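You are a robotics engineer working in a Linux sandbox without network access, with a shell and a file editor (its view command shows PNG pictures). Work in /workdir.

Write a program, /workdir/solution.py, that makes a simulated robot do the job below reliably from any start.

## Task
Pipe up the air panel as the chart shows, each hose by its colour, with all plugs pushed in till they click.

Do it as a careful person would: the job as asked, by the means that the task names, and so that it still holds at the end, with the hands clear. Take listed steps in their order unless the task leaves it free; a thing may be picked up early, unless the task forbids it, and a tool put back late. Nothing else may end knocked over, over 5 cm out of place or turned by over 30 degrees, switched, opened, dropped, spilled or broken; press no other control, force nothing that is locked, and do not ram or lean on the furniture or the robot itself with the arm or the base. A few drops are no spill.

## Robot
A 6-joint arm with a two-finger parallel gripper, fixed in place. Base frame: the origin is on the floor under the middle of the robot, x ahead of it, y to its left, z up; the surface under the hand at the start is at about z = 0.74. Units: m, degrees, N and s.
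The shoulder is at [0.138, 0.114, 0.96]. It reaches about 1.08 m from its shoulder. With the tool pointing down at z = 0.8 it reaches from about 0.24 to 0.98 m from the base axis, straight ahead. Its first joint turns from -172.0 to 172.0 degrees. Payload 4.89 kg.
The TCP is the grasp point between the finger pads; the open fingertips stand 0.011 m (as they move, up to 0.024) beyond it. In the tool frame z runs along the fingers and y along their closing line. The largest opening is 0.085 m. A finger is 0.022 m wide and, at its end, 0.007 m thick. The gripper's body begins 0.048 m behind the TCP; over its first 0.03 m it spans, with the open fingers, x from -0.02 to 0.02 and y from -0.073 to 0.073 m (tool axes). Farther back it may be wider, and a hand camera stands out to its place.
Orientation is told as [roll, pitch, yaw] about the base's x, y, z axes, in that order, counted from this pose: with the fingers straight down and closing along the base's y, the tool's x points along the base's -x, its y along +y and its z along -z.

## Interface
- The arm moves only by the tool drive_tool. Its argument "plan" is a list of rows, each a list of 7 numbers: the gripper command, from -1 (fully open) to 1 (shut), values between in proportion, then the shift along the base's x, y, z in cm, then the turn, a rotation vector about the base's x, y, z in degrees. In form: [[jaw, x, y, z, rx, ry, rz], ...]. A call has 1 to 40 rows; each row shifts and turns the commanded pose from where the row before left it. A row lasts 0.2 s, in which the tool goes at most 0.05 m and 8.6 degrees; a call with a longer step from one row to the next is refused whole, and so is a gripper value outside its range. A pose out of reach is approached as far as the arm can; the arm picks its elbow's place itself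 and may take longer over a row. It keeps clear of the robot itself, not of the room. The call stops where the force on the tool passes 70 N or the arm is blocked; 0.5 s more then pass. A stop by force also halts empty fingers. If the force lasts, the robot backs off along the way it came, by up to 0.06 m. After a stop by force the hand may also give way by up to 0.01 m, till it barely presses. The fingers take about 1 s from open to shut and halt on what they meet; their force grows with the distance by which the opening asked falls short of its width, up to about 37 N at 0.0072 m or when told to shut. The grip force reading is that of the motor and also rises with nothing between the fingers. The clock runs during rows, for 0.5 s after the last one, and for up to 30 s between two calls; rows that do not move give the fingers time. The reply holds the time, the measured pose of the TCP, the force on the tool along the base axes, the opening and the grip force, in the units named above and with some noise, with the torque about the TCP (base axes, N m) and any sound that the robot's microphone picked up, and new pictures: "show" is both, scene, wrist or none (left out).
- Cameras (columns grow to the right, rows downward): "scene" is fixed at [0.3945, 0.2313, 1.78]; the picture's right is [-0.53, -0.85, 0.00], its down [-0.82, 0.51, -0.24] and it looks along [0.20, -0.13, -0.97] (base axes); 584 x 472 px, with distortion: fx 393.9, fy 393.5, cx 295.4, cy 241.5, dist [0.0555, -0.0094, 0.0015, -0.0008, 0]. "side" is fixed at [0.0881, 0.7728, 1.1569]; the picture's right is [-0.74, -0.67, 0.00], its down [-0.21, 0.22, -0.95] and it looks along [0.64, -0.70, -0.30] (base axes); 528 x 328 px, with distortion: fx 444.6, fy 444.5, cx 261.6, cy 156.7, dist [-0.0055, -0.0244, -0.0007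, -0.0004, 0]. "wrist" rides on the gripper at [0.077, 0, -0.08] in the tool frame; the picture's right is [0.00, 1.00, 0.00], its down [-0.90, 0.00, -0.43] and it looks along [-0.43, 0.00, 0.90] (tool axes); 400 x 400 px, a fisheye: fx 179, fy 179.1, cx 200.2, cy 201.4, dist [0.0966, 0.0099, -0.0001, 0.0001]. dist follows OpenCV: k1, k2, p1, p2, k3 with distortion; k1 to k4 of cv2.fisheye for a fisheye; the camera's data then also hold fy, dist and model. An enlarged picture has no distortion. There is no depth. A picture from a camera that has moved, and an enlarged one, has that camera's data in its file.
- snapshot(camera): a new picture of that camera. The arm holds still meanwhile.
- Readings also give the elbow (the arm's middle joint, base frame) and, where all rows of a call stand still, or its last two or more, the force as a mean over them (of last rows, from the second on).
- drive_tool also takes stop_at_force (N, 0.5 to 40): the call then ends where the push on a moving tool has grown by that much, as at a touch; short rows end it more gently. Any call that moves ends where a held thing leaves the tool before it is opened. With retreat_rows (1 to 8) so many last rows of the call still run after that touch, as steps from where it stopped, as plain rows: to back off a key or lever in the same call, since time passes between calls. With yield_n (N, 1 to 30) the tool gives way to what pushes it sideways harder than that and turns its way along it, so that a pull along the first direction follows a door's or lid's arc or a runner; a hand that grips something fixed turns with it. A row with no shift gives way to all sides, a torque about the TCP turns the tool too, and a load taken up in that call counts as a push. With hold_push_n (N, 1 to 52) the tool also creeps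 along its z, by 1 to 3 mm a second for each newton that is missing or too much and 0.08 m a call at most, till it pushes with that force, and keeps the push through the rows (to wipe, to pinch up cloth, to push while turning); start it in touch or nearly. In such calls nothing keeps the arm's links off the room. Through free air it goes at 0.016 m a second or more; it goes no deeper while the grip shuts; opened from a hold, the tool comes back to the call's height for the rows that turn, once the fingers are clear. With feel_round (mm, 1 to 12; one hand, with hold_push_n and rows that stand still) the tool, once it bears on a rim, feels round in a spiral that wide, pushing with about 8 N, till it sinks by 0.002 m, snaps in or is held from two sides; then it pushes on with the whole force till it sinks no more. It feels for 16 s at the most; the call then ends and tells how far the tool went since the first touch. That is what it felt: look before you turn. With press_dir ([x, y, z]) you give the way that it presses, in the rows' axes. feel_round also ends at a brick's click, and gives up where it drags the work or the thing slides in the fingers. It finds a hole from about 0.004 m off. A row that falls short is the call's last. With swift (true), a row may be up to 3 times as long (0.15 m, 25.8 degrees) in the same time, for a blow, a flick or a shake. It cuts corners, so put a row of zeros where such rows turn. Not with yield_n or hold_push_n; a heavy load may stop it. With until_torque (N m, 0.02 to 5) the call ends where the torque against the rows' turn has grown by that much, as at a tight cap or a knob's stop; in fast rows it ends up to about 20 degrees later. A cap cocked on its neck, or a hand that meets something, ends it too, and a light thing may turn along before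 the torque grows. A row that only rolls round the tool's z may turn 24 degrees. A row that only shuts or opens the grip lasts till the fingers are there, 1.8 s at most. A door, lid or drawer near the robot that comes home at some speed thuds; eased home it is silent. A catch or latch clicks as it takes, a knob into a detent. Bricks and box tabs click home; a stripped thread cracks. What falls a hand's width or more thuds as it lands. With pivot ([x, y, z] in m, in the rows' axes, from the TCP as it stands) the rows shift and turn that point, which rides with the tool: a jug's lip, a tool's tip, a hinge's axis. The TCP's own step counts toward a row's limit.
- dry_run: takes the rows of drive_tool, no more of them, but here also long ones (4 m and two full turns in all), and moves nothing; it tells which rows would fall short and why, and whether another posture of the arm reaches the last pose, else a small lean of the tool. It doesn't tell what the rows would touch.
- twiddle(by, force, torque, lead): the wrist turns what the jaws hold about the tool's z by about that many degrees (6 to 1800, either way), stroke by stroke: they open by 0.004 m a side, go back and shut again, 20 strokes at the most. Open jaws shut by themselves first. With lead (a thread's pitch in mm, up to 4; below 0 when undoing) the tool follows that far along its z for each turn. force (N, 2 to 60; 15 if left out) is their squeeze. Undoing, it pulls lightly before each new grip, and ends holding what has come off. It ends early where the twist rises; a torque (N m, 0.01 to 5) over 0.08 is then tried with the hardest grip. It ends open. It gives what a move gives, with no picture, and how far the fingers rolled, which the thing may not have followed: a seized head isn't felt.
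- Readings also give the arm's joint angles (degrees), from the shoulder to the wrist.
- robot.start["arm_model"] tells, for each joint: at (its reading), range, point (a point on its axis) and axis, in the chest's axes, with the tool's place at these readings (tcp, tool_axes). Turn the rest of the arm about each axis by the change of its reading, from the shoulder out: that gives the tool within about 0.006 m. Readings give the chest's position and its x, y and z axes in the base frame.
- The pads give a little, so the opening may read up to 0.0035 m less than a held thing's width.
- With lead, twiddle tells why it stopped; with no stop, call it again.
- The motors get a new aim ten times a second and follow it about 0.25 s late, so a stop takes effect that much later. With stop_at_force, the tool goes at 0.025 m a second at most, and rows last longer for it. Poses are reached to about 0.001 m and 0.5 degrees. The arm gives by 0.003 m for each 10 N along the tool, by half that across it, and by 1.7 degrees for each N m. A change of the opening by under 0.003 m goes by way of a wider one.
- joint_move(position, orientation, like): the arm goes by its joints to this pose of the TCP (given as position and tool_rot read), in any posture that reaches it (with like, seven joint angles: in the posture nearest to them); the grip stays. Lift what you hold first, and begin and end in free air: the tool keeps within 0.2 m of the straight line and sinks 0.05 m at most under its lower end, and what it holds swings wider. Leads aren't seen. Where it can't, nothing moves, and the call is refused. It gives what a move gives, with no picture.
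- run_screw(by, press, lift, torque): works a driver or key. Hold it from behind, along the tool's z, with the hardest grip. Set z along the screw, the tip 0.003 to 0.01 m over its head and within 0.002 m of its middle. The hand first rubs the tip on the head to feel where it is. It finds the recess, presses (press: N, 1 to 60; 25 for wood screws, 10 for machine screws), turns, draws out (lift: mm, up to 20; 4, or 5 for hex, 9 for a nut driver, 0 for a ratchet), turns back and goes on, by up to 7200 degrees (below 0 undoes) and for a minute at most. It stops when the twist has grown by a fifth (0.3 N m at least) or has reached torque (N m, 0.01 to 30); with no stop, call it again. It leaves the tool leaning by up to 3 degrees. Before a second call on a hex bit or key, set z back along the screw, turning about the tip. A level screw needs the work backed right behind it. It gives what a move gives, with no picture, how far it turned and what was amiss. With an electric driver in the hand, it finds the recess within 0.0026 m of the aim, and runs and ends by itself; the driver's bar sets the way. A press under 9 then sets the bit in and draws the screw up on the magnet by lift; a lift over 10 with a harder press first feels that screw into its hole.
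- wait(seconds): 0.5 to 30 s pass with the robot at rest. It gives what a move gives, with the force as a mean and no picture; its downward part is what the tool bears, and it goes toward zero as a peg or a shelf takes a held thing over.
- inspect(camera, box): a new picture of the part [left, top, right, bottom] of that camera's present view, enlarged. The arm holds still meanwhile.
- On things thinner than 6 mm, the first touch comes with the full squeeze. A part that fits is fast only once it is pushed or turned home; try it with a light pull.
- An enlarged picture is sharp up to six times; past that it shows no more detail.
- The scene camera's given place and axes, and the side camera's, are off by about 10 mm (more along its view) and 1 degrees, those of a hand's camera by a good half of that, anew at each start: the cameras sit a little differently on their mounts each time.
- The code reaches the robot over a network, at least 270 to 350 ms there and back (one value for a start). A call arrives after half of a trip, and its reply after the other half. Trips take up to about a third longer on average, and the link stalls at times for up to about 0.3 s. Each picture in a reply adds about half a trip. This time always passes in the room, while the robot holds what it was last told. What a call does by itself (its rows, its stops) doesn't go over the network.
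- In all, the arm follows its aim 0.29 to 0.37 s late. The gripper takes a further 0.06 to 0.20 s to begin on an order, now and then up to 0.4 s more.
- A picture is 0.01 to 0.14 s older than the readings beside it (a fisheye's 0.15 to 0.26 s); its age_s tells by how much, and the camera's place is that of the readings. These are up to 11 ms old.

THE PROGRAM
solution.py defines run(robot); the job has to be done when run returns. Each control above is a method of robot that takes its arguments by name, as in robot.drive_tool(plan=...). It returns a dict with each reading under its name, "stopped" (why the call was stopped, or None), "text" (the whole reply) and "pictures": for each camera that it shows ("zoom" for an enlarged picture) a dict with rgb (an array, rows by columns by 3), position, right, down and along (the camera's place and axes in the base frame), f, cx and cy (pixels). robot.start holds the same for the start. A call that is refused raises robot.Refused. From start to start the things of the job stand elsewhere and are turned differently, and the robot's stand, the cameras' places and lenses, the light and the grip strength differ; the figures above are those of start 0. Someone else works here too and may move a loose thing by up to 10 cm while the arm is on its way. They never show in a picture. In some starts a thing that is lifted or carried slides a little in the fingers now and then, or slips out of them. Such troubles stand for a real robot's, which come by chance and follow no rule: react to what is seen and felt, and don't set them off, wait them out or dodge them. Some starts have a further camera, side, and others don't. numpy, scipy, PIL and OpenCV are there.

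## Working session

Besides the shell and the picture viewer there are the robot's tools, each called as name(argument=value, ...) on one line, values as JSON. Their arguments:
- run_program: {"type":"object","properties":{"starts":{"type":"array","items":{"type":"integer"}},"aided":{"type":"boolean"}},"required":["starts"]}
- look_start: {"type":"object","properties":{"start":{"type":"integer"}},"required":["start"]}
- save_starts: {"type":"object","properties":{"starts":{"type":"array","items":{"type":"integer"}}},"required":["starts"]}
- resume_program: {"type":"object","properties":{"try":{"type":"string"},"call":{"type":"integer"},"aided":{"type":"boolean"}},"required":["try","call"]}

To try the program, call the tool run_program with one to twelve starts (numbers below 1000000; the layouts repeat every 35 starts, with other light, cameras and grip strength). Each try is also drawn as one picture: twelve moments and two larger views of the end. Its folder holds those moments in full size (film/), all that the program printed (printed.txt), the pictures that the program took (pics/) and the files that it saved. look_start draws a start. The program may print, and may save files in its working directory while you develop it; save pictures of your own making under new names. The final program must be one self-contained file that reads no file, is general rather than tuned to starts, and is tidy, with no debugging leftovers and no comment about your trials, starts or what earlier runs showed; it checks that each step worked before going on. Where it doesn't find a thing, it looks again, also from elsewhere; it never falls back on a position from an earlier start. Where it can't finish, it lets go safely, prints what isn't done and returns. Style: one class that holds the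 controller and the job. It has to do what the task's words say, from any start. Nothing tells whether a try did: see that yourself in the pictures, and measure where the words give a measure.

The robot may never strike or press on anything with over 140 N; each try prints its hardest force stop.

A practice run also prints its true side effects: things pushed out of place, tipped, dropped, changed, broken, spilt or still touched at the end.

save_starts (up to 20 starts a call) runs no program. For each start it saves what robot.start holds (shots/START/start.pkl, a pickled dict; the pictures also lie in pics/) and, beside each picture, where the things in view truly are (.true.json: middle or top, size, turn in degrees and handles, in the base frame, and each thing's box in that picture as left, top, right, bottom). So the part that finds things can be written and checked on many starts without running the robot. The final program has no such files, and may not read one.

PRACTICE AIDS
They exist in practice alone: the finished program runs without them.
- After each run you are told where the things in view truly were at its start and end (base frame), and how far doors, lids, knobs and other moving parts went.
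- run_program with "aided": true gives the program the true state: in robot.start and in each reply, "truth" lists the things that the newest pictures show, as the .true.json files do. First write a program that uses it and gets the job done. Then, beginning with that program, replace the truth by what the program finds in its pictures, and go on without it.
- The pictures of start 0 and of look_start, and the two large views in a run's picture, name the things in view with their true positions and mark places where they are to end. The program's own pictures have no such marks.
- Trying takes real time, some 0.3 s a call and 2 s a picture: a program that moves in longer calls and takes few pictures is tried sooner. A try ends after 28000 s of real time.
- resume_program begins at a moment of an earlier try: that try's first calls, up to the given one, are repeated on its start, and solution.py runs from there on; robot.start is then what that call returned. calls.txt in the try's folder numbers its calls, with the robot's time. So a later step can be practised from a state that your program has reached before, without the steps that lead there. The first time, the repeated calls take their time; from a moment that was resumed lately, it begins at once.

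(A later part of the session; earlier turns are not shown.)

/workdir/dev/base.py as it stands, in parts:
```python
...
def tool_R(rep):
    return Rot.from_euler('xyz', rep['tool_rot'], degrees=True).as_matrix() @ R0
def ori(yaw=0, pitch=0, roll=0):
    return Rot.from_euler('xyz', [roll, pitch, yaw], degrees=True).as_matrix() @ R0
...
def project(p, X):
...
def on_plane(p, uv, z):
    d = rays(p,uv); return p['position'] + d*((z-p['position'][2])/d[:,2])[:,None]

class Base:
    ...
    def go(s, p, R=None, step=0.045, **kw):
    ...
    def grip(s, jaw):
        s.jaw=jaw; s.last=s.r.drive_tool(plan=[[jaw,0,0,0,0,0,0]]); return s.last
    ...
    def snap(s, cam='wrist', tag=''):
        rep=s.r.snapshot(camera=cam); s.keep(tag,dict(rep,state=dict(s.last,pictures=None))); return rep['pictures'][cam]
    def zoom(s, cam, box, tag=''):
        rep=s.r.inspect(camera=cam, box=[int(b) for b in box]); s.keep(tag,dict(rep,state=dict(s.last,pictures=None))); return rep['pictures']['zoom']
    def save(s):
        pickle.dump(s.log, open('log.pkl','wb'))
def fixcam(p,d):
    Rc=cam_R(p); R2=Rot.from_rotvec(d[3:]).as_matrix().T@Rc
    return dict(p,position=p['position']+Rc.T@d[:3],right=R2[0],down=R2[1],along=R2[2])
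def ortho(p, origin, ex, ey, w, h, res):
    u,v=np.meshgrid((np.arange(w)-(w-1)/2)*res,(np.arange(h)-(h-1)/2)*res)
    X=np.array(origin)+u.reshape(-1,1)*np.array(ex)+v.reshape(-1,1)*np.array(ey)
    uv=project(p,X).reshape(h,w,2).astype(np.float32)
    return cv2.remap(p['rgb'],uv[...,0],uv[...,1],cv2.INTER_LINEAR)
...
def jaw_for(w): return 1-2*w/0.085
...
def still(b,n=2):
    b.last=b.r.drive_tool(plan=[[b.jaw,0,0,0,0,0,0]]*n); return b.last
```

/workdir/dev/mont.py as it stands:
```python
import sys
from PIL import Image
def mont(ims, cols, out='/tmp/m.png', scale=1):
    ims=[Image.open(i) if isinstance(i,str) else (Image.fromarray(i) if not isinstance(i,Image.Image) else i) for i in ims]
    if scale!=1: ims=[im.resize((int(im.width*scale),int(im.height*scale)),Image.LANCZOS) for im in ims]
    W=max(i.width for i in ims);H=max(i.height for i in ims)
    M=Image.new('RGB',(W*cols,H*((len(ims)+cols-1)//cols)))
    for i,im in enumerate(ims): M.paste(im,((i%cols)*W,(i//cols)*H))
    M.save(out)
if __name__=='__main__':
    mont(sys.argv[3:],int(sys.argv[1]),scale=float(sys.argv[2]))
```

```bash
cd /workdir; head -7 runs/006_start0/printed.txt | cut -c1-170
```

```text
0 0 [0.7514, 0.0148, 0.7987] 58.3 p[0.7599, 0.0148, 0.7986] r[0.0, 0.4, -0.3] F[-6.0, 0.5, 1.5] T[-0.03, 0.04, 0.04] o0.0141 g36.5  ['mean force: [-5.41, -0.25, 1.09]']
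2 0 [0.7522, 0.0173, 0.7995] 62.4 p[0.7593, 0.0155, 0.7987] r[-0.3, 0.5, -0.7] F[-5.3, -5.9, -1.8] T[-0.1, 0.12, -0.15] o0.0141 g37.0  ['mean force: [-5.39, -5.85, -0.62]
3 0 [0.7522, 0.0188, 0.7997] 66.5 p[0.7573, 0.0185, 0.7987] r[0.0, 0.8, -0.2] F[-14.9, -0.7, 1.9] T[0.02, 0.2, 0.05] o0.0141 g36.8  ['mean force: [-14.2, 0.46, 2.27]']
4 0 [0.7514, 0.0192, 0.8] 70.4 p[0.7573, 0.0187, 0.7997] r[-0.1, 0.9, -0.3] F[-15.6, -1.5, 2.8] T[-0.02, 0.2, -0.06] o0.0141 g36.8  ['mean force: [-15.98, -1.18, 2.61]']
5 0 [0.7519, 0.0197, 0.8006] 74.4 p[0.7572, 0.0191, 0.7994] r[0.0, 0.9, -0.2] F[-14.9, 0.5, 1.9] T[0.01, 0.2, 0.02] o0.0141 g37.0  ['mean force: [-14.66, 0.04, 2.38]']
0 2 [0.7522, 0.0151, 0.8012] 78.4 p[0.76, 0.0151, 0.7998] r[0.0, 0.6, -0.3] F[-5.4, -0.2, -3.3] T[-0.02, 0.16, 0.0] o0.0141 g36.9  ['mean force: [-5.1, 0.0, -2.9]']
0 3 [0.7508, 0.016, 0.8028] 82.5 p[0.7595, 0.0153, 0.8008] r[-0.1, 0.6, -0.3] F[-3.9, -1.4, -3.2] T[-0.04, 0.19, -0.04] o0.0141 g36.7  ['mean force: [-3.93, -1.42, -3.7]'
```

```bash
cd /workdir; cat > dev/t4.py <<'E'
import json,glob,numpy as np
for i in range(35):
    T={}
    for f in glob.glob(f'/workdir/shots/{i}/pics/*.true.json'):
        for t in json.load(open(f))['things']: T[(t['name'],tuple(t['centre']))]=t
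    red=[t for t in T.values() if t['name']=='red air hose'][0]
    root=max(red['corners'],key=lambda c:(c[2],c[0]))
    P=sorted([(round((root[0]-t['centre'][0])*1000),t['name'][:3],round((t['centre'][1]-root[1])*1000),t['centre'][2]) for t in T.values() if 'plug' in t['name']])
    print(i,root,len(P),P[:2],'far',P[-1][0],'raised',[(p[1],p[3]) for p in P if p[3]>0.7475])
E
python3 dev/t4.py
cat dev/base.py > solution.py; cat >> solution.py <<'E'
def run(robot):
    b=Base(robot)
    side=robot.start['pictures']['side']
    b.grip(jaw_for(0.026))
    P=np.array([0.45,0.40,0.95])
    d=P-side['position']; a=np.degrees(np.arctan2(d[1],d[0]))
    for yaw in (a,a+90):
        b.go(P,ori(yaw)); still(b); b.snap('side')
        u=project(side,P+[0,0,0.08])[0]
        b.zoom('side',[u[0]-100,u[1]-110,u[0]+100,u[1]+110])
    b.go([0.55,0.30,0.95],ori())
    for y in (0.45,0.28,0.1,-0.08,-0.24):
        b.go([0.66,y,0.86],ori(0,-35)); still(b); b.zoom('wrist',[130,110,270,250])
    b.save()
E
```

```text
0 [0.784, 0.307, 0.76] 10 [(58, 'blu', -428, 0.747), (67, 'bla', 8, 0.747)] far 245 raised []
1 [0.784, 0.457, 0.76] 10 [(79, 'blu', -295, 0.747), (99, 'bla', -53, 0.747)] far 248 raised []
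2 [0.784, 0.407, 0.76] 10 [(63, 'blu', -415, 0.747), (75, 'bla', 49, 0.747)] far 240 raised [('bla', 0.748)]
3 [0.784, 0.357, 0.76] 10 [(45, 'blu', -438, 0.747), (91, 'bla', 90, 0.747)] far 216 raised []
4 [0.734, 0.407, 0.76] 10 [(20, 'bla', 51, 0.747), (33, 'blu', -333, 0.747)] far 227 raised []
5 [0.784, 0.457, 0.76] 10 [(33, 'blu', -380, 0.747), (68, 'blu', -309, 0.747)] far 243 raised [('blu', 0.748)]
6 [0.834, 0.357, 0.76] 10 [(93, 'bla', -60, 0.747), (142, 'whi', -160, 0.747)] far 255 raised []
7 [0.834, 0.357, 0.76] 10 [(93, 'bla', -62, 0.747), (96, 'blu', -375, 0.747)] far 255 raised []
8 [0.884, 0.407, 0.76] 10 [(43, 'blu', -427, 0.747), (81, 'bla', 47, 0.747)] far 226 raised []
9 [0.834, 0.407, 0.76] 10 [(63, 'blu', -332, 0.747), (72, 'bla', 17, 0.747)] far 253 raised []
10 [0.834, 0.407, 0.76] 10 [(51, 'bla', 34, 0.747), (68, 'blu', -375, 0.747)] far 216 raised []
11 [0.784, 0.307, 0.76] 10 [(68, 'blu', -421, 0.747), (88, 'bla', -2, 0.747)] far 243 raised []
12 [0.734, 0.357, 0.76] 10 [(44, 'blu', -430, 0.747), (100, 'blu', -430, 0.747)] far 253 raised []
13 [0.784, 0.357, 0.76] 10 [(15, 'bla', -34, 0.747), (42, 'blu', -292, 0.747)] far 250 raised []
14 [0.834, 0.457, 0.76] 10 [(69, 'bla', 6, 0.747), (72, 'blu', -343, 0.747)] far 221 raised []
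15 [0.734, 0.357, 0.76] 10 [(29, 'blu', -440, 0.747), (73, 'bla', 8, 0.747)] far 245 raised []
16 [0.834, 0.407, 0.76] 10 [(82, 'bla', -30, 0.747), (95, 'blu', -303, 0.747)] far 253 raised []
17 [0.834, 0.457, 0.76] 10 [(65, 'blu', -402, 0.747), (73, 'blu', -289, 0.747)] far 241 raised []
18 [0.784, 0.507, 0.76] 10 [(41, 'blu', -419, 0.747), (51, 'bla', 99, 0.747)] far 237 raised []
19 [0.734, 0.507, 0.76] 10 [(64, 'blu', -343, 0.747), (117, 'bla', -11, 0.747)] far 256 raised []
20 [0.884, 0.407, 0.76] 10 [(47, 'blu', -372, 0.747), (72, 'bla', -4, 0.747)] far 230 raised []
21 [0.734, 0.407, 0.76] 10 [(68, 'bla', 45, 0.747), (68, 'blu', -287, 0.747)] far 247 raised []
22 [0.734, 0.307, 0.76] 10 [(93, 'blu', -383, 0.747), (95, 'bla', 73, 0.748)] far 226 raised [('bla', 0.748)]
23 [0.834, 0.457, 0.76] 10 [(69, 'blu', -442, 0.747), (109, 'blu', -415, 0.747)] far 256 raised []
24 [0.834, 0.407, 0.76] 10 [(98, 'blu', -334, 0.747), (104, 'bla', 75, 0.747)] far 226 raised []
25 [0.784, 0.407, 0.76] 10 [(57, 'whi', -136, 0.747), (89, 'blu', -282, 0.747)] far 220 raised []
26 [0.834, 0.357, 0.76] 10 [(54, 'bla', 51, 0.747), (60, 'blu', -419, 0.747)] far 248 raised []
27 [0.834, 0.357, 0.76] 10 [(41, 'bla', 50, 0.747), (84, 'bla', 61, 0.747)] far 251 raised []
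28 [0.734, 0.357, 0.76] 10 [(62, 'blu', -366, 0.747), (104, 'bla', 68, 0.747)] far 236 raised []
29 [0.834, 0.357, 0.76] 10 [(60, 'blu', -303, 0.747), (68, 'bla', -32, 0.747)] far 251 raised []
30 [0.734, 0.507, 0.76] 10 [(33, 'bla', 47, 0.747), (74, 'blu', -372, 0.747)] far 260 raised []
31 [0.884, 0.407, 0.76] 10 [(24, 'bla', 48, 0.747), (32, 'blu', -450, 0.747)] far 249 raised []
32 [0.784, 0.357, 0.76] 10 [(81, 'bla', -28, 0.747), (127, 'bla', 3, 0.747)] far 233 raised []
33 [0.784, 0.457, 0.76] 10 [(47, 'blu', -407, 0.747), (102, 'blu', -398, 0.747)] far 252 raised []
34 [0.784, 0.457, 0.76] 10 [(29, 'blu', -433, 0.747), (58, 'bla', 41, 0.747)] far 256 raised []
```

run_program(starts=[0])

```text
start 0: the program ran to its end; ended at 37 s after 25 calls; force stops 0; side effects: none; picture: runs/007_start0/film.png
truly, at the start (base frame, m): black air hose middle [0.699, 0.522, 0.746]; black hose plug middle [0.647, 0.402, 0.747], turned 149.0 degrees; black hose plug middle [0.702, 0.39, 0.747], turned -9.0 degrees; black air hose middle [0.685, 0.45, 0.743]; black hose plug middle [0.66, 0.313, 0.747], turned -3.0 degrees; black hose plug middle [0.717, 0.315, 0.747], turned 7.0 degrees; blue air hose middle [0.727, -0.117, 0.742]; blue hose plug middle [0.658, 0.003, 0.747], turned 5.0 degrees; blue hose plug middle [0.712, 0.021, 0.747], turned -132.0 degrees; white air hose middle [0.584, 0.051, 0.743]; white hose plug middle [0.539, 0.126, 0.747], turned -41.0 degrees; white hose plug middle [0.594, 0.138, 0.747], turned -107.0 degrees; blue air hose middle [0.732, -0.26, 0.743]; blue hose plug middle [0.672, -0.136, 0.747], turned -161.0 degrees; blue hose plug middle [0.726, -0.121, 0.747], turned -174.0 degrees; red air hose middle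 [0.704, 0.239, 0.746]
truly, at the end (base frame, m): black air hose middle [0.699, 0.522, 0.746]; black hose plug middle [0.647, 0.402, 0.747], turned 149.0 degrees; black hose plug middle [0.702, 0.39, 0.747], turned -9.0 degrees; black air hose middle [0.685, 0.45, 0.743]; black hose plug middle [0.66, 0.313, 0.747], turned -3.0 degrees; black hose plug middle [0.717, 0.315, 0.747], turned 7.0 degrees; blue air hose middle [0.727, -0.117, 0.742]; blue hose plug middle [0.658, 0.003, 0.747], turned 5.0 degrees; blue hose plug middle [0.712, 0.021, 0.747], turned -132.0 degrees; white air hose middle [0.584, 0.051, 0.743]; white hose plug middle [0.539, 0.126, 0.747], turned -41.0 degrees; white hose plug middle [0.594, 0.138, 0.747], turned -107.0 degrees; blue air hose middle [0.732, -0.26, 0.743]; blue hose plug middle [0.672, -0.136, 0.747], turned -161.0 degrees; blue hose plug middle [0.726, -0.121, 0.747], turned -174.0 degrees; red air hose middle [0.704, 0.239, 0.746]
```

```bash
cd /workdir; cat > dev/t5.py <<'E'
import sys; sys.path.insert(0,'/workdir/dev')
from base import *
from mont import mont
L=[r for t,r in pickle.load(open('runs/007_start0/log.pkl','rb')) if 'zoom' in r['pictures']]
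out=[]
for r,ax in zip(L[:2],(1,0)):
    p=r['pictures']['zoom']; Rt=tool_R(r['state']); P=np.array(r['state']['position'])
    im=ortho(p,P+[0,0,0.08],Rt[:,ax],[0,0,-1],601,561,0.0005).copy()
    for k in range(0,601,40): cv2.line(im,(k+20,0),(k+20,560),(0,255,0) if k==280 else (0,120,0),1)
    for k in range(0,561,40): cv2.line(im,(0,k),(600,k),(0,255,0) if k==440 else (0,120,0),1)
    out.append(im)
mont(out,2,'/tmp/ma.png')
mont([r['pictures']['zoom']['rgb'][::-1,::-1].copy() for r in L[2:]],5)
E
python3 dev/t5.py
```

```text
(no output)
```

View /tmp/ma.png

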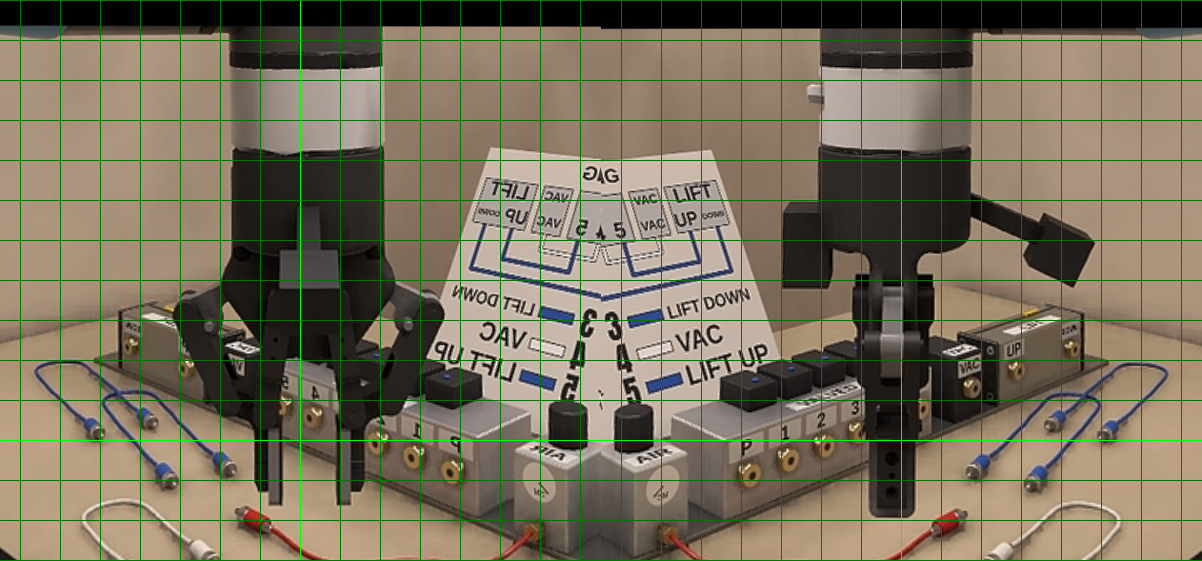

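View /tmp/m.png

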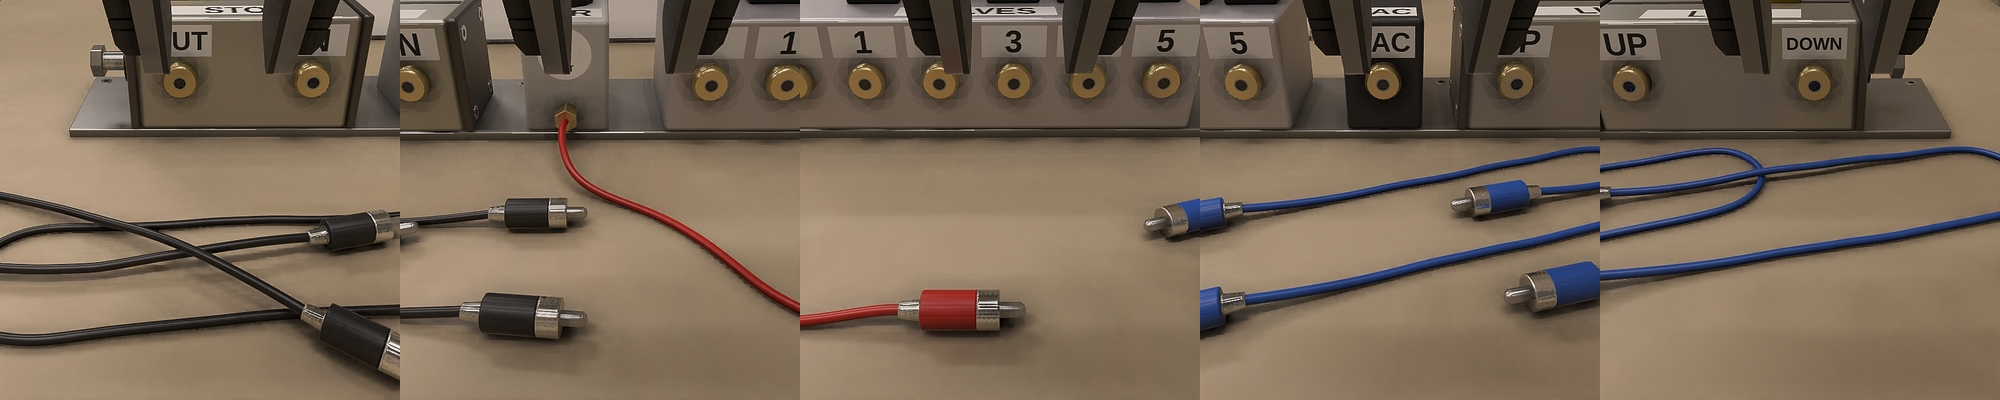

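```bash
cd /workdir; python3 - <<'E'
import sys; sys.path.insert(0,'/workdir/dev')
from base import *
import json,glob
A=[]
for i in range(40):
    d=pickle.load(open(f'shots/{i}/start.pkl','rb')); p=d['pictures']['scene']
    T=[t for f in glob.glob(f'/workdir/shots/{i}/pics/*.true.json') for t in json.load(open(f))['things']]
    red=[t for t in T if t['name']=='red air hose'][0]
    root=max(red['corners'],key=lambda c:(c[2],c[0]))
    A.append(on_plane(p,[p['cx'],p['cy']],0.74)[0]-root)
print(np.min(A,0),np.max(A,0))
for i in (0,1,2):
    print(pickle.load(open(f'shots/{i}/start.pkl','rb'))['arm_model']['point'])
E
cat dev/base.py > solution.py; cat >> solution.py <<'E'
def view(b, cam, R, X, half):
    b.go(np.array(cam)-R@[0.077,0,-0.08],R); still(b,1)
    pw=dict(b.r.start['pictures']['wrist']); R0_=tool_R(b.r.start); M=b.R@R0_.T
    pw.update(position=np.array(cam),right=M@pw['right'],down=M@pw['down'],along=M@pw['along'])
    u=project(pw,X)[0]
    z=b.zoom('wrist',[max(0,u[0]-half),max(0,u[1]-half),min(400,u[0]+half),min(400,u[1]+half)],'cal')
    return z
def run(robot):
    b=Base(robot)
    red=[t for t in robot.start['truth'] if t['name']=='red air hose'][0]
    root=np.array(max(red['corners'],key=lambda c:(c[2],c[0])))
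    o=np.array([root[0]+0.003,root[1]-0.19,0.78])
    b.go([0.55,0.2,1.05],ori(0,-25)); still(b,1); b.snap(tag='far')
    for box in ([60,100,200,240],[130,100,270,240],[200,100,340,240]): b.zoom('wrist',box,'far')
    for dy in (0.27,0.0,-0.28):
        view(b,o+[-0.21,dy,0.16],ori(0,-35),o+[0,dy,0],75)
    for dy,yaw,pitch,roll,dx,dz in ((-0.11,45,-30,0,-0.13,0.15),(0.11,-45,-30,0,-0.13,0.15),(0.0,0,-25,30,-0.15,0.16),(0,0,-25,-30,-0.15,0.16),(0,0,0,0,-0.13,0.14)):
        view(b,o+[dx,dy,dz],ori(yaw,pitch,roll),o,80)
    for dy in (0.28,-0.28):
        b.go(o+[-0.10,dy,0.27],ori(0,5)); still(b,1); b.snap(tag='survey')
        for box in ([40,50,220,230],[180,50,360,230]): b.zoom('wrist',box,'survey')
    b.save()
    if abs(root[0]-0.884)<0.01:
        b.go([0.70,0.3,0.85],ori())
        for roll in (0,25,30,35,40,45):
            dp=np.array([0.868,0.59,0.80])-b.p
            print(roll,robot.dry_run(plan=[[-1,*map(float,dp*100),-roll,0,0]])['text'])
        for d in ([0,0,0],[0,0,0],[0.5,0,0],[0.5,0,0],[0.5,0,0],[0.5,0,0],[-0.5,0,0],[-0.5,0,0],[0,0.3,0],[0,0.3,0],[0,0.3,0],[0,0.3,0],[0,0,0.5],[0,0,0.5],[0,0,-0.5],[5,0,0],[5,0,0],[5,0,0],[0,0,-10],[0,0,-10]):
            r=b.go(b.p+np.array(d)/1000); print(d,np.round((r['position']-b.p)*1000,1),np.round((np.array(still(b)['position'])-b.p)*1000,1))
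E
```

```text
[-0.21564423 -0.261285   -0.02      ] [-0.05925106 -0.06746166 -0.02      ]
[[0.06, 0.0, 0.0], [0.138, 0.1138, 0.0], [0.138, 0.1138, 0.0], [0.0362, 0.0248, 0.4237], [0.358, -0.1958, 0.3859], [0.4298, -0.091, 0.3859], [0.5123, -0.1475, 0.2859]]
[[0.06, 0.0, 0.0], [-0.0502, 0.083, 0.0], [-0.0502, 0.083, 0.0], [0.0098, -0.055, 0.4185], [0.2363, 0.2457, 0.3095], [0.1349, 0.3221, 0.3095], [0.195, 0.402, 0.2095]]
[[0.06, 0.0, 0.0], [0.0016, 0.125, 0.0], [0.0016, 0.125, 0.0], [-0.0388, -0.0384, 0.4116], [0.3146, 0.1266, 0.3724], [0.2609, 0.2417, 0.3724], [0.3515, 0.284, 0.2724]]
```

run_program(starts=[8,1,13,4], aided=true)

```text
start 8: the program ran to its end; ended at 108 s after 87 calls; force stops 0; side effects: none; picture: runs/008_start8/film.png
truly, at the start (base frame, m): black air hose middle [0.689, 0.528, 0.742]; black hose plug middle [0.658, 0.388, 0.747], turned 0.0 degrees; black hose plug middle [0.714, 0.397, 0.747], turned 33.0 degrees; black air hose middle [0.768, 0.597, 0.742]; black hose plug middle [0.748, 0.47, 0.747], turned 14.0 degrees; black hose plug middle [0.803, 0.454, 0.747], turned -180.0 degrees; blue air hose middle [0.632, -0.044, 0.742]; blue hose plug middle [0.666, 0.091, 0.747], turned 154.0 degrees; blue hose plug middle [0.717, 0.066, 0.747], turned 154.0 degrees; white air hose middle [0.752, 0.222, 0.743]; white hose plug middle [0.694, 0.287, 0.747], turned -12.0 degrees; white hose plug middle [0.745, 0.309, 0.747], turned -29.0 degrees; blue air hose middle [0.81, -0.155, 0.742]; blue hose plug middle [0.785, -0.019, 0.747], turned -171.0 degrees; blue hose plug middle [0.841, -0.02, 0.747], turned -172.0 degrees; red air hose middle [0.807, 0.335, 0.748]
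truly, at the end (base frame, m): black air hose middle [0.689, 0.528, 0.742]; black hose plug middle [0.658, 0.388, 0.747], turned 0.0 degrees; black hose plug middle [0.714, 0.397, 0.747], turned 33.0 degrees; black air hose middle [0.768, 0.597, 0.742]; black hose plug middle [0.748, 0.47, 0.747], turned 14.0 degrees; black hose plug middle [0.803, 0.454, 0.747], turned -180.0 degrees; blue air hose middle [0.632, -0.044, 0.742]; blue hose plug middle [0.666, 0.091, 0.747], turned 154.0 degrees; blue hose plug middle [0.717, 0.066, 0.747], turned 154.0 degrees; white air hose middle [0.752, 0.222, 0.743]; white hose plug middle [0.694, 0.287, 0.747], turned -12.0 degrees; white hose plug middle [0.745, 0.309, 0.747], turned -29.0 degrees; blue air hose middle [0.81, -0.155, 0.742]; blue hose plug middle [0.785, -0.019, 0.747], turned -171.0 degrees; blue hose plug middle [0.841, -0.02, 0.747], turned -172.0 degrees; red air hose middle [0.807, 0.335, 0.748]
0 would fall short: row 1 (row 1: joint 3 at its end (1 is at the shoulder); short by 0.049 m and 0.0 degrees; no clear posture reaches the last pose from here; it does with the tool turned by [21.0, -21.0, 0.0] degrees about the base axes)
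25 would fall short: row 1 (row 1: joint 3 at its end (1 is at the shoulder); short by 0.098 m and 8.0 degrees; no clear posture reaches the last pose from here)
30 would fall short: row 1 (row 1: joint 3 at its end (1 is at the shoulder); short by 0.106 m and 10.0 degrees; no clear posture reaches the last pose from here)
35 would fall short: row 1 (row 1: joint 3 at its end (1 is at the shoulder); short by 0.113 m and 12.0 degrees; no clear posture reaches the last pose from here)
40 would fall short: row 1 (row 1: joint 3 at its end (1 is at the shoulder); short by 0.12 m and 14.0 degrees; no clear posture reaches the last pose from here)
45 would fall short: row 1 (row 1: joint 3 at its end (1 is at the shoulder); short by 0.127 m and 17.0 degrees; no clear posture reaches the last pose from here)
[0, 0, 0] [  8.8 -56.1 -42.7] [  8.8 -56.1 -42.7]
[0, 0, 0] [  8.7 -56.1 -42.7] [  8.7 -56.1 -42.7]
[0.5, 0, 0] [  8.3 -56.1 -42.7] [  8.3 -56.1 -42.7]
[0.5, 0, 0] [  7.7 -56.1 -42.7] [  7.7 -56.1 -42.7]
[0.5, 0, 0] [  8.3 -56.3 -42.8] [  8.2 -56.3 -42.8]
[0.5, 0, 0] [  7.7 -56.3 -42.8] [  7.7 -56.3 -42.8]
[-0.5, 0, 0] [  8.2 -56.3 -42.8] [  8.2 -56.3 -42.8]
[-0.5, 0, 0] [  7.5 -56.  -42.9] [  7.5 -56.  -42.9]
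[0, 0.3, 0] [  7.5 -56.3 -42.9] [  7.5 -56.3 -42.9]
[0, 0.3, 0] [  7.5 -56.6 -42.9] [  7.5 -56.6 -42.9]
[0, 0.3, 0] [  6.8 -55.9 -42.6] [  6.8 -55.9 -42.6]
[0, 0.3, 0] [  7.8 -56.3 -42.7] [  7.8 -56.3 -42.7]
[0, 0, 0.5] [  7.9 -56.3 -42.2] [  7.9 -56.3 -42.3]
[0, 0, 0.5] [  7.9 -56.3 -42.8] [  7.9 -56.3 -42.8]
[0, 0, -0.5] [  7.9 -56.3 -42.3] [  7.9 -56.3 -42.3]
[5, 0, 0] [  7.  -56.7 -43. ] [  7.  -56.7 -42.9]
[5, 0, 0] [  6.4 -56.7 -42.4] [  6.5 -56.8 -42.2]
[5, 0, 0] [  7.1 -56.6 -41.9] [  7.  -56.6 -42. ]
[0, 0, -10] [  7.3 -56.7 -42.8] [  7.2 -56.7 -42.5]
[0, 0, -10] [  7.3 -56.5 -42.5] [  7.2 -56.5 -42.7]

start 1: the program ran to its end; ended at 53 s after 40 calls; force stops 0; side effects: none; picture: runs/008_start1/film.png
truly, at the start (base frame, m): black air hose middle [0.568, 0.541, 0.742]; black hose plug middle [0.536, 0.407, 0.747], turned 6.0 degrees; black hose plug middle [0.592, 0.405, 0.747], turned 8.0 degrees; black air hose middle [0.657, 0.54, 0.742]; black hose plug middle [0.629, 0.405, 0.747], turned 7.0 degrees; black hose plug middle [0.685, 0.404, 0.747], turned 10.0 degrees; blue air hose middle [0.505, -0.045, 0.737]; blue hose plug middle [0.548, 0.087, 0.747], turned 149.0 degrees; blue hose plug middle [0.596, 0.058, 0.747], turned 149.0 degrees; white air hose middle [0.629, 0.169, 0.743]; white hose plug middle [0.596, 0.227, 0.747], turned 13.0 degrees; white hose plug middle [0.642, 0.259, 0.747], turned -136.0 degrees; blue air hose middle [0.702, 0.023, 0.742]; blue hose plug middle [0.65, 0.152, 0.747], turned 7.0 degrees; blue hose plug middle [0.705, 0.162, 0.747], turned -155.0 degrees; red air hose middle [0.722, 0.382, 0.746]
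truly, at the end (base frame, m): black air hose middle [0.568, 0.541, 0.742]; black hose plug middle [0.536, 0.407, 0.747], turned 6.0 degrees; black hose plug middle [0.592, 0.405, 0.747], turned 8.0 degrees; black air hose middle [0.657, 0.54, 0.742]; black hose plug middle [0.629, 0.405, 0.747], turned 7.0 degrees; black hose plug middle [0.685, 0.404, 0.747], turned 10.0 degrees; blue air hose middle [0.505, -0.045, 0.737]; blue hose plug middle [0.548, 0.087, 0.747], turned 149.0 degrees; blue hose plug middle [0.596, 0.058, 0.747], turned 149.0 degrees; white air hose middle [0.629, 0.169, 0.743]; white hose plug middle [0.596, 0.227, 0.747], turned 13.0 degrees; white hose plug middle [0.642, 0.259, 0.747], turned -136.0 degrees; blue air hose middle [0.702, 0.023, 0.742]; blue hose plug middle [0.65, 0.152, 0.747], turned 7.0 degrees; blue hose plug middle [0.705, 0.162, 0.747], turned -155.0 degrees; red air hose middle [0.722, 0.382, 0.746]

start 13: the program ran to its end; ended at 55 s after 40 calls; force stops 0; side effects: none; picture: runs/008_start13/film.png
truly, at the start (base frame, m): black air hose middle [0.513, 0.453, 0.74]; black hose plug middle [0.545, 0.318, 0.747], turned -153.0 degrees; black hose plug middle [0.595, 0.343, 0.747], turned -154.0 degrees; black air hose middle [0.73, 0.457, 0.742]; black hose plug middle [0.713, 0.319, 0.747], turned 163.0 degrees; black hose plug middle [0.769, 0.323, 0.747], turned 12.0 degrees; blue air hose middle [0.603, -0.162, 0.742]; blue hose plug middle [0.534, -0.042, 0.747], turned -151.0 degrees; blue hose plug middle [0.588, -0.024, 0.747], turned -152.0 degrees; white air hose middle [0.552, 0.052, 0.743]; white hose plug middle [0.58, 0.134, 0.747], turned -91.0 degrees; white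 hose plug middle [0.625, 0.1, 0.747], turned -156.0 degrees; blue air hose middle [0.678, -0.058, 0.742]; blue hose plug middle [0.688, 0.08, 0.747], turned 175.0 degrees; blue hose plug middle [0.742, 0.065, 0.747], turned 174.0 degrees; red air hose middle [0.722, 0.287, 0.746]
truly, at the end (base frame, m): black air hose middle [0.513, 0.453, 0.74]; black hose plug middle [0.545, 0.318, 0.747], turned -153.0 degrees; black hose plug middle [0.595, 0.343, 0.747], turned -154.0 degrees; black air hose middle [0.73, 0.457, 0.742]; black hose plug middle [0.713, 0.319, 0.747], turned 163.0 degrees; black hose plug middle [0.769, 0.323, 0.747], turned 12.0 degrees; blue air hose middle [0.603, -0.162, 0.742]; blue hose plug middle [0.534, -0.042, 0.747], turned -151.0 degrees; blue hose plug middle [0.588, -0.024, 0.747], turned -152.0 degrees; white air hose middle [0.552, 0.052, 0.743]; white hose plug middle [0.58, 0.134, 0.747], turned -91.0 degrees; white hose plug middle [0.625, 0.1, 0.747], turned -156.0 degrees; blue air hose middle [0.678, -0.058, 0.742]; blue hose plug middle [0.688, 0.08, 0.747], turned 175.0 degrees; blue hose plug middle [0.742, 0.065, 0.747], turned 174.0 degrees; red air hose middle [0.722, 0.287, 0.746]

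start 4: the program ran to its end; ended at 53 s after 40 calls; force stops 0; side effects: none; picture: runs/008_start4/film.png
truly, at the start (base frame, m): black air hose middle [0.554, 0.494, 0.742]; black hose plug middle [0.518, 0.36, 0.747], turned 4.0 degrees; black hose plug middle [0.574, 0.357, 0.747], turned 6.0 degrees; black air hose middle [0.707, 0.596, 0.742]; black hose plug middle [0.659, 0.466, 0.747], turned -1.0 degrees; black hose plug middle [0.714, 0.458, 0.747], turned 1.0 degrees; blue air hose middle [0.478, -0.049, 0.742]; blue hose plug middle [0.507, 0.087, 0.747], turned 157.0 degrees; blue hose plug middle [0.558, 0.064, 0.747], turned 157.0 degrees; white air hose middle [0.524, 0.166, 0.743]; white hose plug middle [0.525, 0.253, 0.747], turned -73.0 degrees; white hose plug middle [0.578, 0.234, 0.747], turned -139.0 degrees; blue air hose middle [0.596, -0.016, 0.742]; blue hose plug middle [0.657, 0.109, 0.747], turned 154.0 degrees; blue hose plug middle [0.701, 0.074, 0.747], turned 151.0 degrees; red air hose middle [0.661, 0.347, 0.746]
truly, at the end (base frame, m): black air hose middle [0.554, 0.494, 0.742]; black hose plug middle [0.518, 0.36, 0.747], turned 4.0 degrees; black hose plug middle [0.574, 0.357, 0.747], turned 6.0 degrees; black air hose middle [0.707, 0.596, 0.742]; black hose plug middle [0.659, 0.466, 0.747], turned -1.0 degrees; black hose plug middle [0.714, 0.458, 0.747], turned 1.0 degrees; blue air hose middle [0.478, -0.049, 0.742]; blue hose plug middle [0.507, 0.087, 0.747], turned 157.0 degrees; blue hose plug middle [0.558, 0.064, 0.747], turned 157.0 degrees; white air hose middle [0.524, 0.166, 0.743]; white hose plug middle [0.525, 0.253, 0.747], turned -73.0 degrees; white hose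 plug middle [0.578, 0.234, 0.747], turned -139.0 degrees; blue air hose middle [0.596, -0.016, 0.742]; blue hose plug middle [0.657, 0.109, 0.747], turned 154.0 degrees; blue hose plug middle [0.701, 0.074, 0.747], turned 151.0 degrees; red air hose middle [0.661, 0.347, 0.746]
```

```bash
cd /workdir; ls runs
```

```text
003_start0
004_start0
005_start0
006_start0
007_start0
008_start1
008_start13
008_start4
008_start8
```

```bash
cd /workdir; python3 dev/mont.py 6 0.8 $(ls runs/008_start13/pics/*.png | grep -v 000_)
```

```text
(no output)
```

View /tmp/m.png

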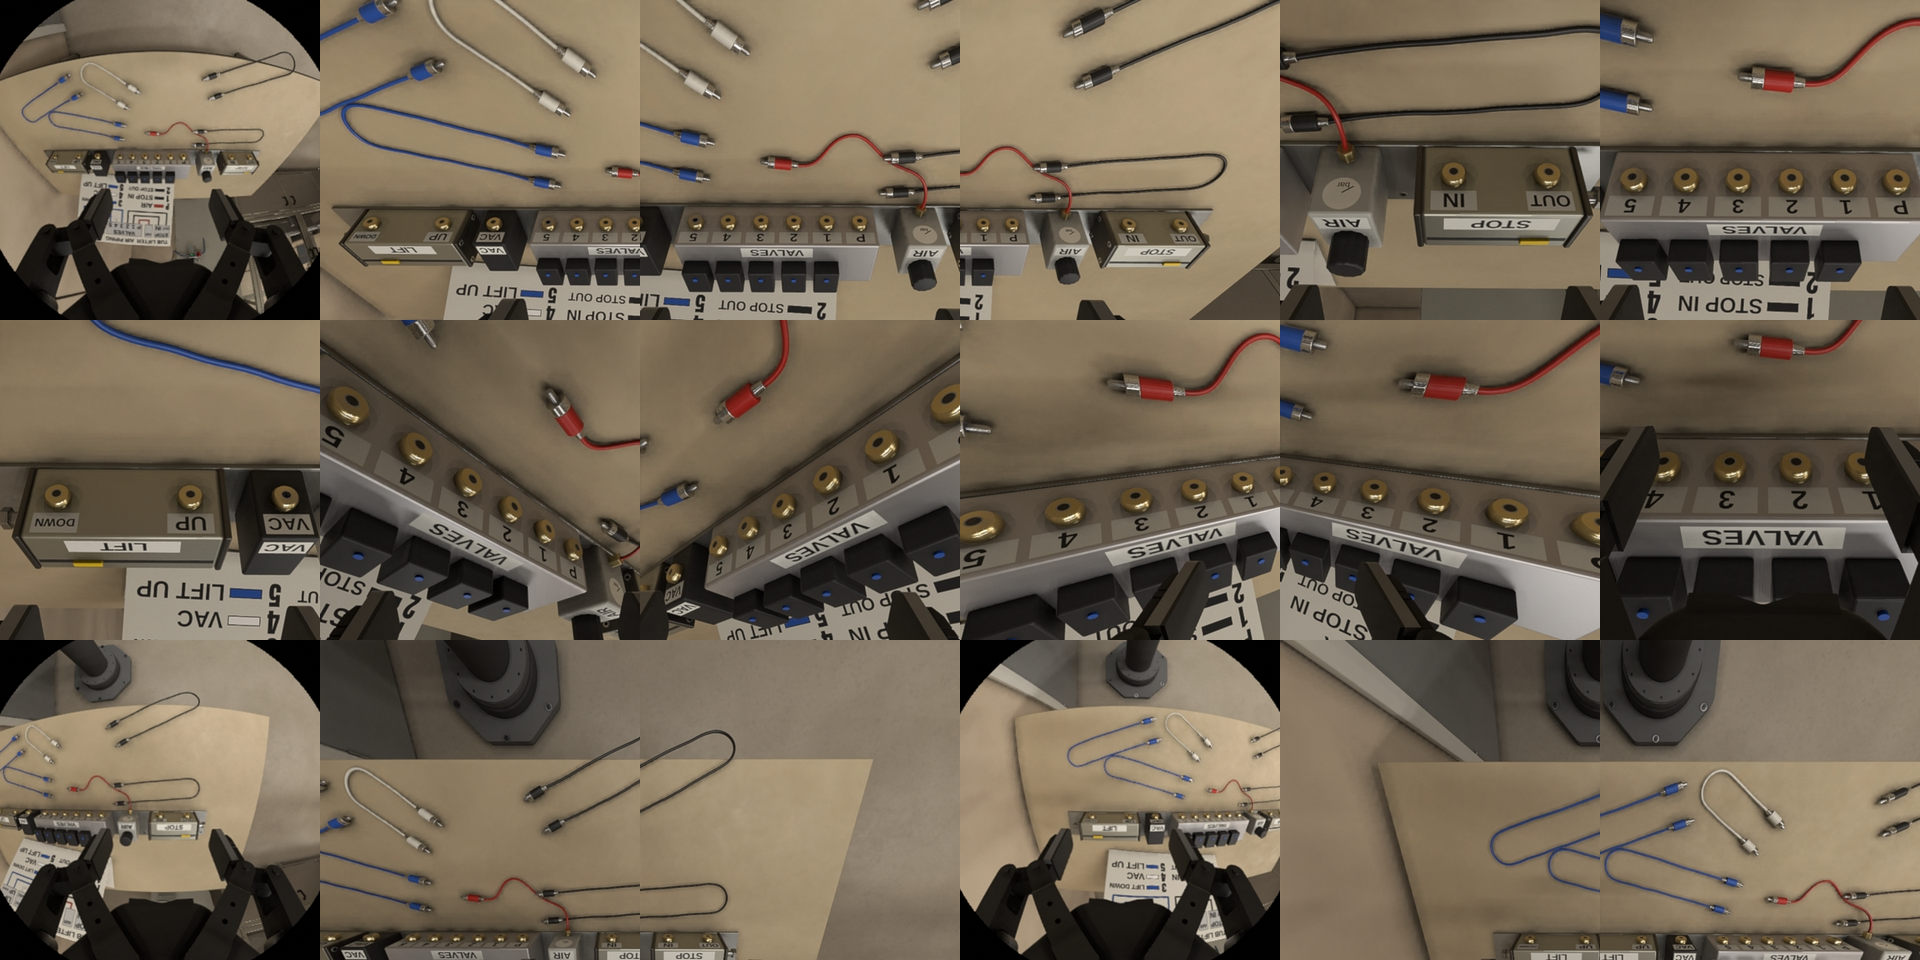

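```bash
cd /workdir; cat > dev/t6.py <<'E'
import sys; sys.path.insert(0,'/workdir/dev')
from base import *
from scipy import ndimage as ndi
from scipy.optimize import least_squares
import json,glob
def bores(p):
    rgb=cv2.GaussianBlur(p['rgb'].astype(np.float32),(0,0),0.6)
    warm=np.log((rgb[...,0]+8)/(rgb[...,2]+8))
    brass=(warm>np.median(warm)+0.33)&(rgb[...,1]>0.55*rgb[...,0])&(rgb[...,0]>40)
    yellow=rgb[...,0]-rgb[...,2]
    lab,n=ndi.label(ndi.binary_fill_holes(brass)&~brass)
    out=[]
    for i,sl in enumerate(ndi.find_objects(lab),1):
        sl=tuple(slice(max(s.start-4,0),s.stop+4) for s in sl)
        hole=lab[sl]==i
        if hole.sum()<5: continue
        near=ndi.binary_dilation(hole,iterations=2); ring=ndi.binary_dilation(near,iterations=1)&~near
        if np.median(rgb[sl][hole][:,0])>0.7*np.median(rgb[sl][ring][:,0]): continue
        hi=np.median(yellow[sl][ring]); lo=np.median(yellow[sl][hole])
        w=np.clip(((hi-yellow[sl])/(hi-lo)-0.25)/0.5,0,1)*near
        v,u=ndi.center_of_mass(w); out.append((u+sl[1].start,v+sl[0].start,w.sum()))
    return np.array(out).reshape(-1,3)
Y=np.array([0.175,0.085,-0.085,-0.127,-0.169,-0.211,-0.253,-0.295,-0.375,-0.46,-0.58])
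if __name__=='__main__':
  for s in (13,1,4,8):
    L=pickle.load(open(f'runs/008_start{s}/log.pkl','rb'))
    T=[t for f in glob.glob(f'/workdir/shots/{s}/pics/*.true.json') for t in json.load(open(f))['things']]
    root=np.array(max([t for t in T if t['name']=='red air hose'][0]['corners'],key=lambda c:(c[2],c[0])))
    obs=[]
    for tag,r in L:
        if 'zoom' not in r['pictures'] or tag=='survey': continue
        p=r['pictures']['zoom']; B=bores(p)
        X=on_plane(p,B[:,:2],0.78)-root if len(B) else np.zeros((0,3))
        if s==13 or tag=='far': print(tag,[(round(x[0]*1000),round(x[1]*1000),round(b[2])) for x,b in zip(X,B)])
        if tag!='cal': continue
        for x,b in zip(X,B):
            k=np.argmin(abs(Y-x[1]))
            if abs(Y[k]-x[1])<0.02 and abs(x[0])<0.02: obs.append((p,k,b[:2]))
    def res(x):
        X=np.c_[x[6]+x[8]*x[9:20],x[9:20],np.full(11,x[7])]+root
        return np.r_[np.concatenate([project(fixcam(p,x[:6]),X[k])[0]-uv for p,k,uv in obs]),x[:3]/0.005*0.1,x[3:6]/0.01*0.1,(x[9:]-Y)*0.1]
    so=least_squares(res,np.r_[np.zeros(6),0,0.02,0,Y],x_scale=1e-3,loss='soft_l1',f_scale=0.5)
    x=so.x; print(s,root,len(obs),'cam',np.round(x[:3]*1000,2),np.round(np.degrees(x[3:6]),2),'x z',np.round(x[6:8]*1000,2),'yaw',np.degrees(x[8]).round(3),'rms',np.sqrt(np.mean(so.fun[:2*len(obs)]**2)).round(3),abs(so.fun).max().round(2)); print(np.round(x[9:]*1000,1))
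    print('sd',np.round(np.sqrt(np.diag(np.linalg.inv(so.jac.T@so.jac)))[:10]*0.3*1000,2))
    d=pickle.load(open(f'shots/{s}/start.pkl','rb')); print('start offset',np.round((d['pictures']['wrist']['position']-d['position']-tool_R(d)@[0.077,0,-0.08])*1000,1))
    print([tuple(np.round((r['pictures']['zoom']['position']-r['state']['position']-tool_R(r['state'])@[0.077,0,-0.08])*1000,1).tolist()) for t,r in L if t=='cal'])
E
python3 dev/t6.py
```

```text
far []
far [(10, -81, 36)]
far []
cal [(7, 88, 109), (8, 163, 111)]
cal [(7, -250, 109), (7, -208, 107), (7, -166, 110), (8, -124, 106), (8, -82, 110)]
cal [(6, -551, 112), (7, -447, 112)]
cal [(4, -247, 142), (4, -206, 104), (5, -164, 81)]
cal [(6, -85, 218), (6, -127, 152), (6, -169, 107), (6, -210, 85)]
cal [(6, -122, 74), (5, -164, 94), (5, -206, 123), (5, -247, 162)]
cal [(6, -251, 78), (6, -209, 97), (6, -168, 127), (6, -126, 169)]
cal [(3, -208, 144), (3, -167, 143)]
13 [0.784 0.357 0.76 ] 25 cam [-0.4   0.51 -4.24] [ 0.41 -0.08 -0.29] x z [ 2.91 20.77] yaw 0.038 rms 0.118 0.38
[ 162.    86.9  -82.8 -124.7 -166.7 -208.6 -250.6 -295.  -375.  -447.7
 -580. ]
sd [0.26 0.41 0.21 1.32 1.11 0.47 0.16 0.74 0.61 0.31]
start offset [ 0.3 -0.7 -0. ]
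[(0.3, -1.0, 0.6), (0.0, -0.6, 0.3), (-0.1, -0.5, 0.1), (0.4, -0.9, 0.2), (0.5, -1.1, 0.2), (0.2, -0.5, 0.3), (0.3, -0.9, 0.1), (0.2, -0.8, 0.4)]
far []
far [(6, -286, 20), (7, -203, 36), (7, -161, 35)]
far []
1 [0.784 0.457 0.76 ] 28 cam [-3.33 -0.42 -7.21] [ 0.09 -0.27 -0.16] x z [ 3.78 19.99] yaw 0.018 rms 0.116 0.42
[ 163.1   87.9  -81.7 -123.8 -165.9 -208.  -250.  -292.  -371.6 -460.
 -580. ]
sd [0.24 0.41 0.23 1.29 0.98 0.44 0.17 0.76 0.67 0.33]
start offset [1.  0.2 0.2]
[(0.9, -0.1, 0.2), (0.9, 0.0, 0.3), (1.0, -0.1, 0.4), (1.2, -0.0, 0.2), (1.0, -0.1, 0.4), (1.1, -0.2, 0.1), (1.0, -0.3, 0.2), (0.8, -0.3, 0.1)]
far []
far [(9, -292, 35), (9, -250, 43), (9, -208, 44), (10, -81, 43), (10, -166, 22), (10, -124, 21)]
far []
4 [0.734 0.407 0.76 ] 28 cam [ 1.01  3.35 -4.88] [ 1.03 -0.24 -0.08] x z [ 2.13 21.04] yaw 0.091 rms 0.167 0.53
[ 162.5   87.6  -82.9 -124.7 -166.7 -208.5 -250.3 -292.2 -375.  -447.5
 -580. ]
sd [0.23 0.41 0.23 1.21 0.96 0.43 0.16 0.76 0.6  0.34]
start offset [-0.6 -0.5  0.3]
[(-0.6, -0.3, 0.3), (-0.4, -0.9, 0.5), (-0.8, -0.6, 0.2), (-0.8, -0.3, 0.5), (-0.5, -0.6, 0.2), (-0.6, -0.6, 0.4), (-0.8, -0.5, 0.3), (-0.9, -0.8, 0.7)]
far []
far [(-1, -274, 18), (-1, -191, 18), (-1, -149, 19)]
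far []
8 [0.884 0.407 0.76 ] 27 cam [-12.05   2.24  -3.99] [ 0.02 -0.39 -0.19] x z [ 2.96 19.88] yaw -0.013 rms 0.249 1.24
[ 164.    88.8  -85.  -123.  -165.2 -207.3 -249.4 -291.3 -371.  -460.
 -580. ]
sd [0.23 0.41 0.21 1.32 0.96 0.44 0.17 0.74 0.63 0.33]
start offset [0.3 1.1 0.4]
[(0.5, 1.1, 0.6), (0.2, 1.0, 0.2), (0.7, 1.1, 0.3), (0.3, 1.4, 0.2), (0.6, 1.1, 0.3), (0.6, 1.0, 0.5), (0.7, 1.0, 0.4), (0.5, 1.4, 0.1)]
```

```bash
cd /workdir; cat > dev/t7.py <<'E'
import sys; sys.path.insert(0,'/workdir/dev')
from base import *
from mont import mont
out=[]
for s in (13,1,4,8):
    L=[r['pictures']['zoom'] for t,r in pickle.load(open(f'runs/008_start{s}/log.pkl','rb')) if 'zoom' in r['pictures']]
    for p in (L[0],L[5]):
        rgb=cv2.GaussianBlur(p['rgb'].astype(np.float32),(0,0),0.6)
        warm=np.log((rgb[...,0]+rgb[...,1]+16)/2/(rgb[...,2]+8)); m=np.median(warm); print(m,np.percentile(warm,99.8))
        out+= [p['rgb'][150:350], np.clip((warm-m)*400+80,0,255).astype(np.uint8)[150:350]]
mont(out,4)
E
python3 dev/t7.py
```

```text
0.28756362 0.67967755
0.28805184 0.8097919
0.22208482 0.53550327
0.22017395 0.64851654
0.25114107 0.61244375
0.2564138 0.6912818
0.23919037 0.5600028
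0.24723214 0.74367446
```

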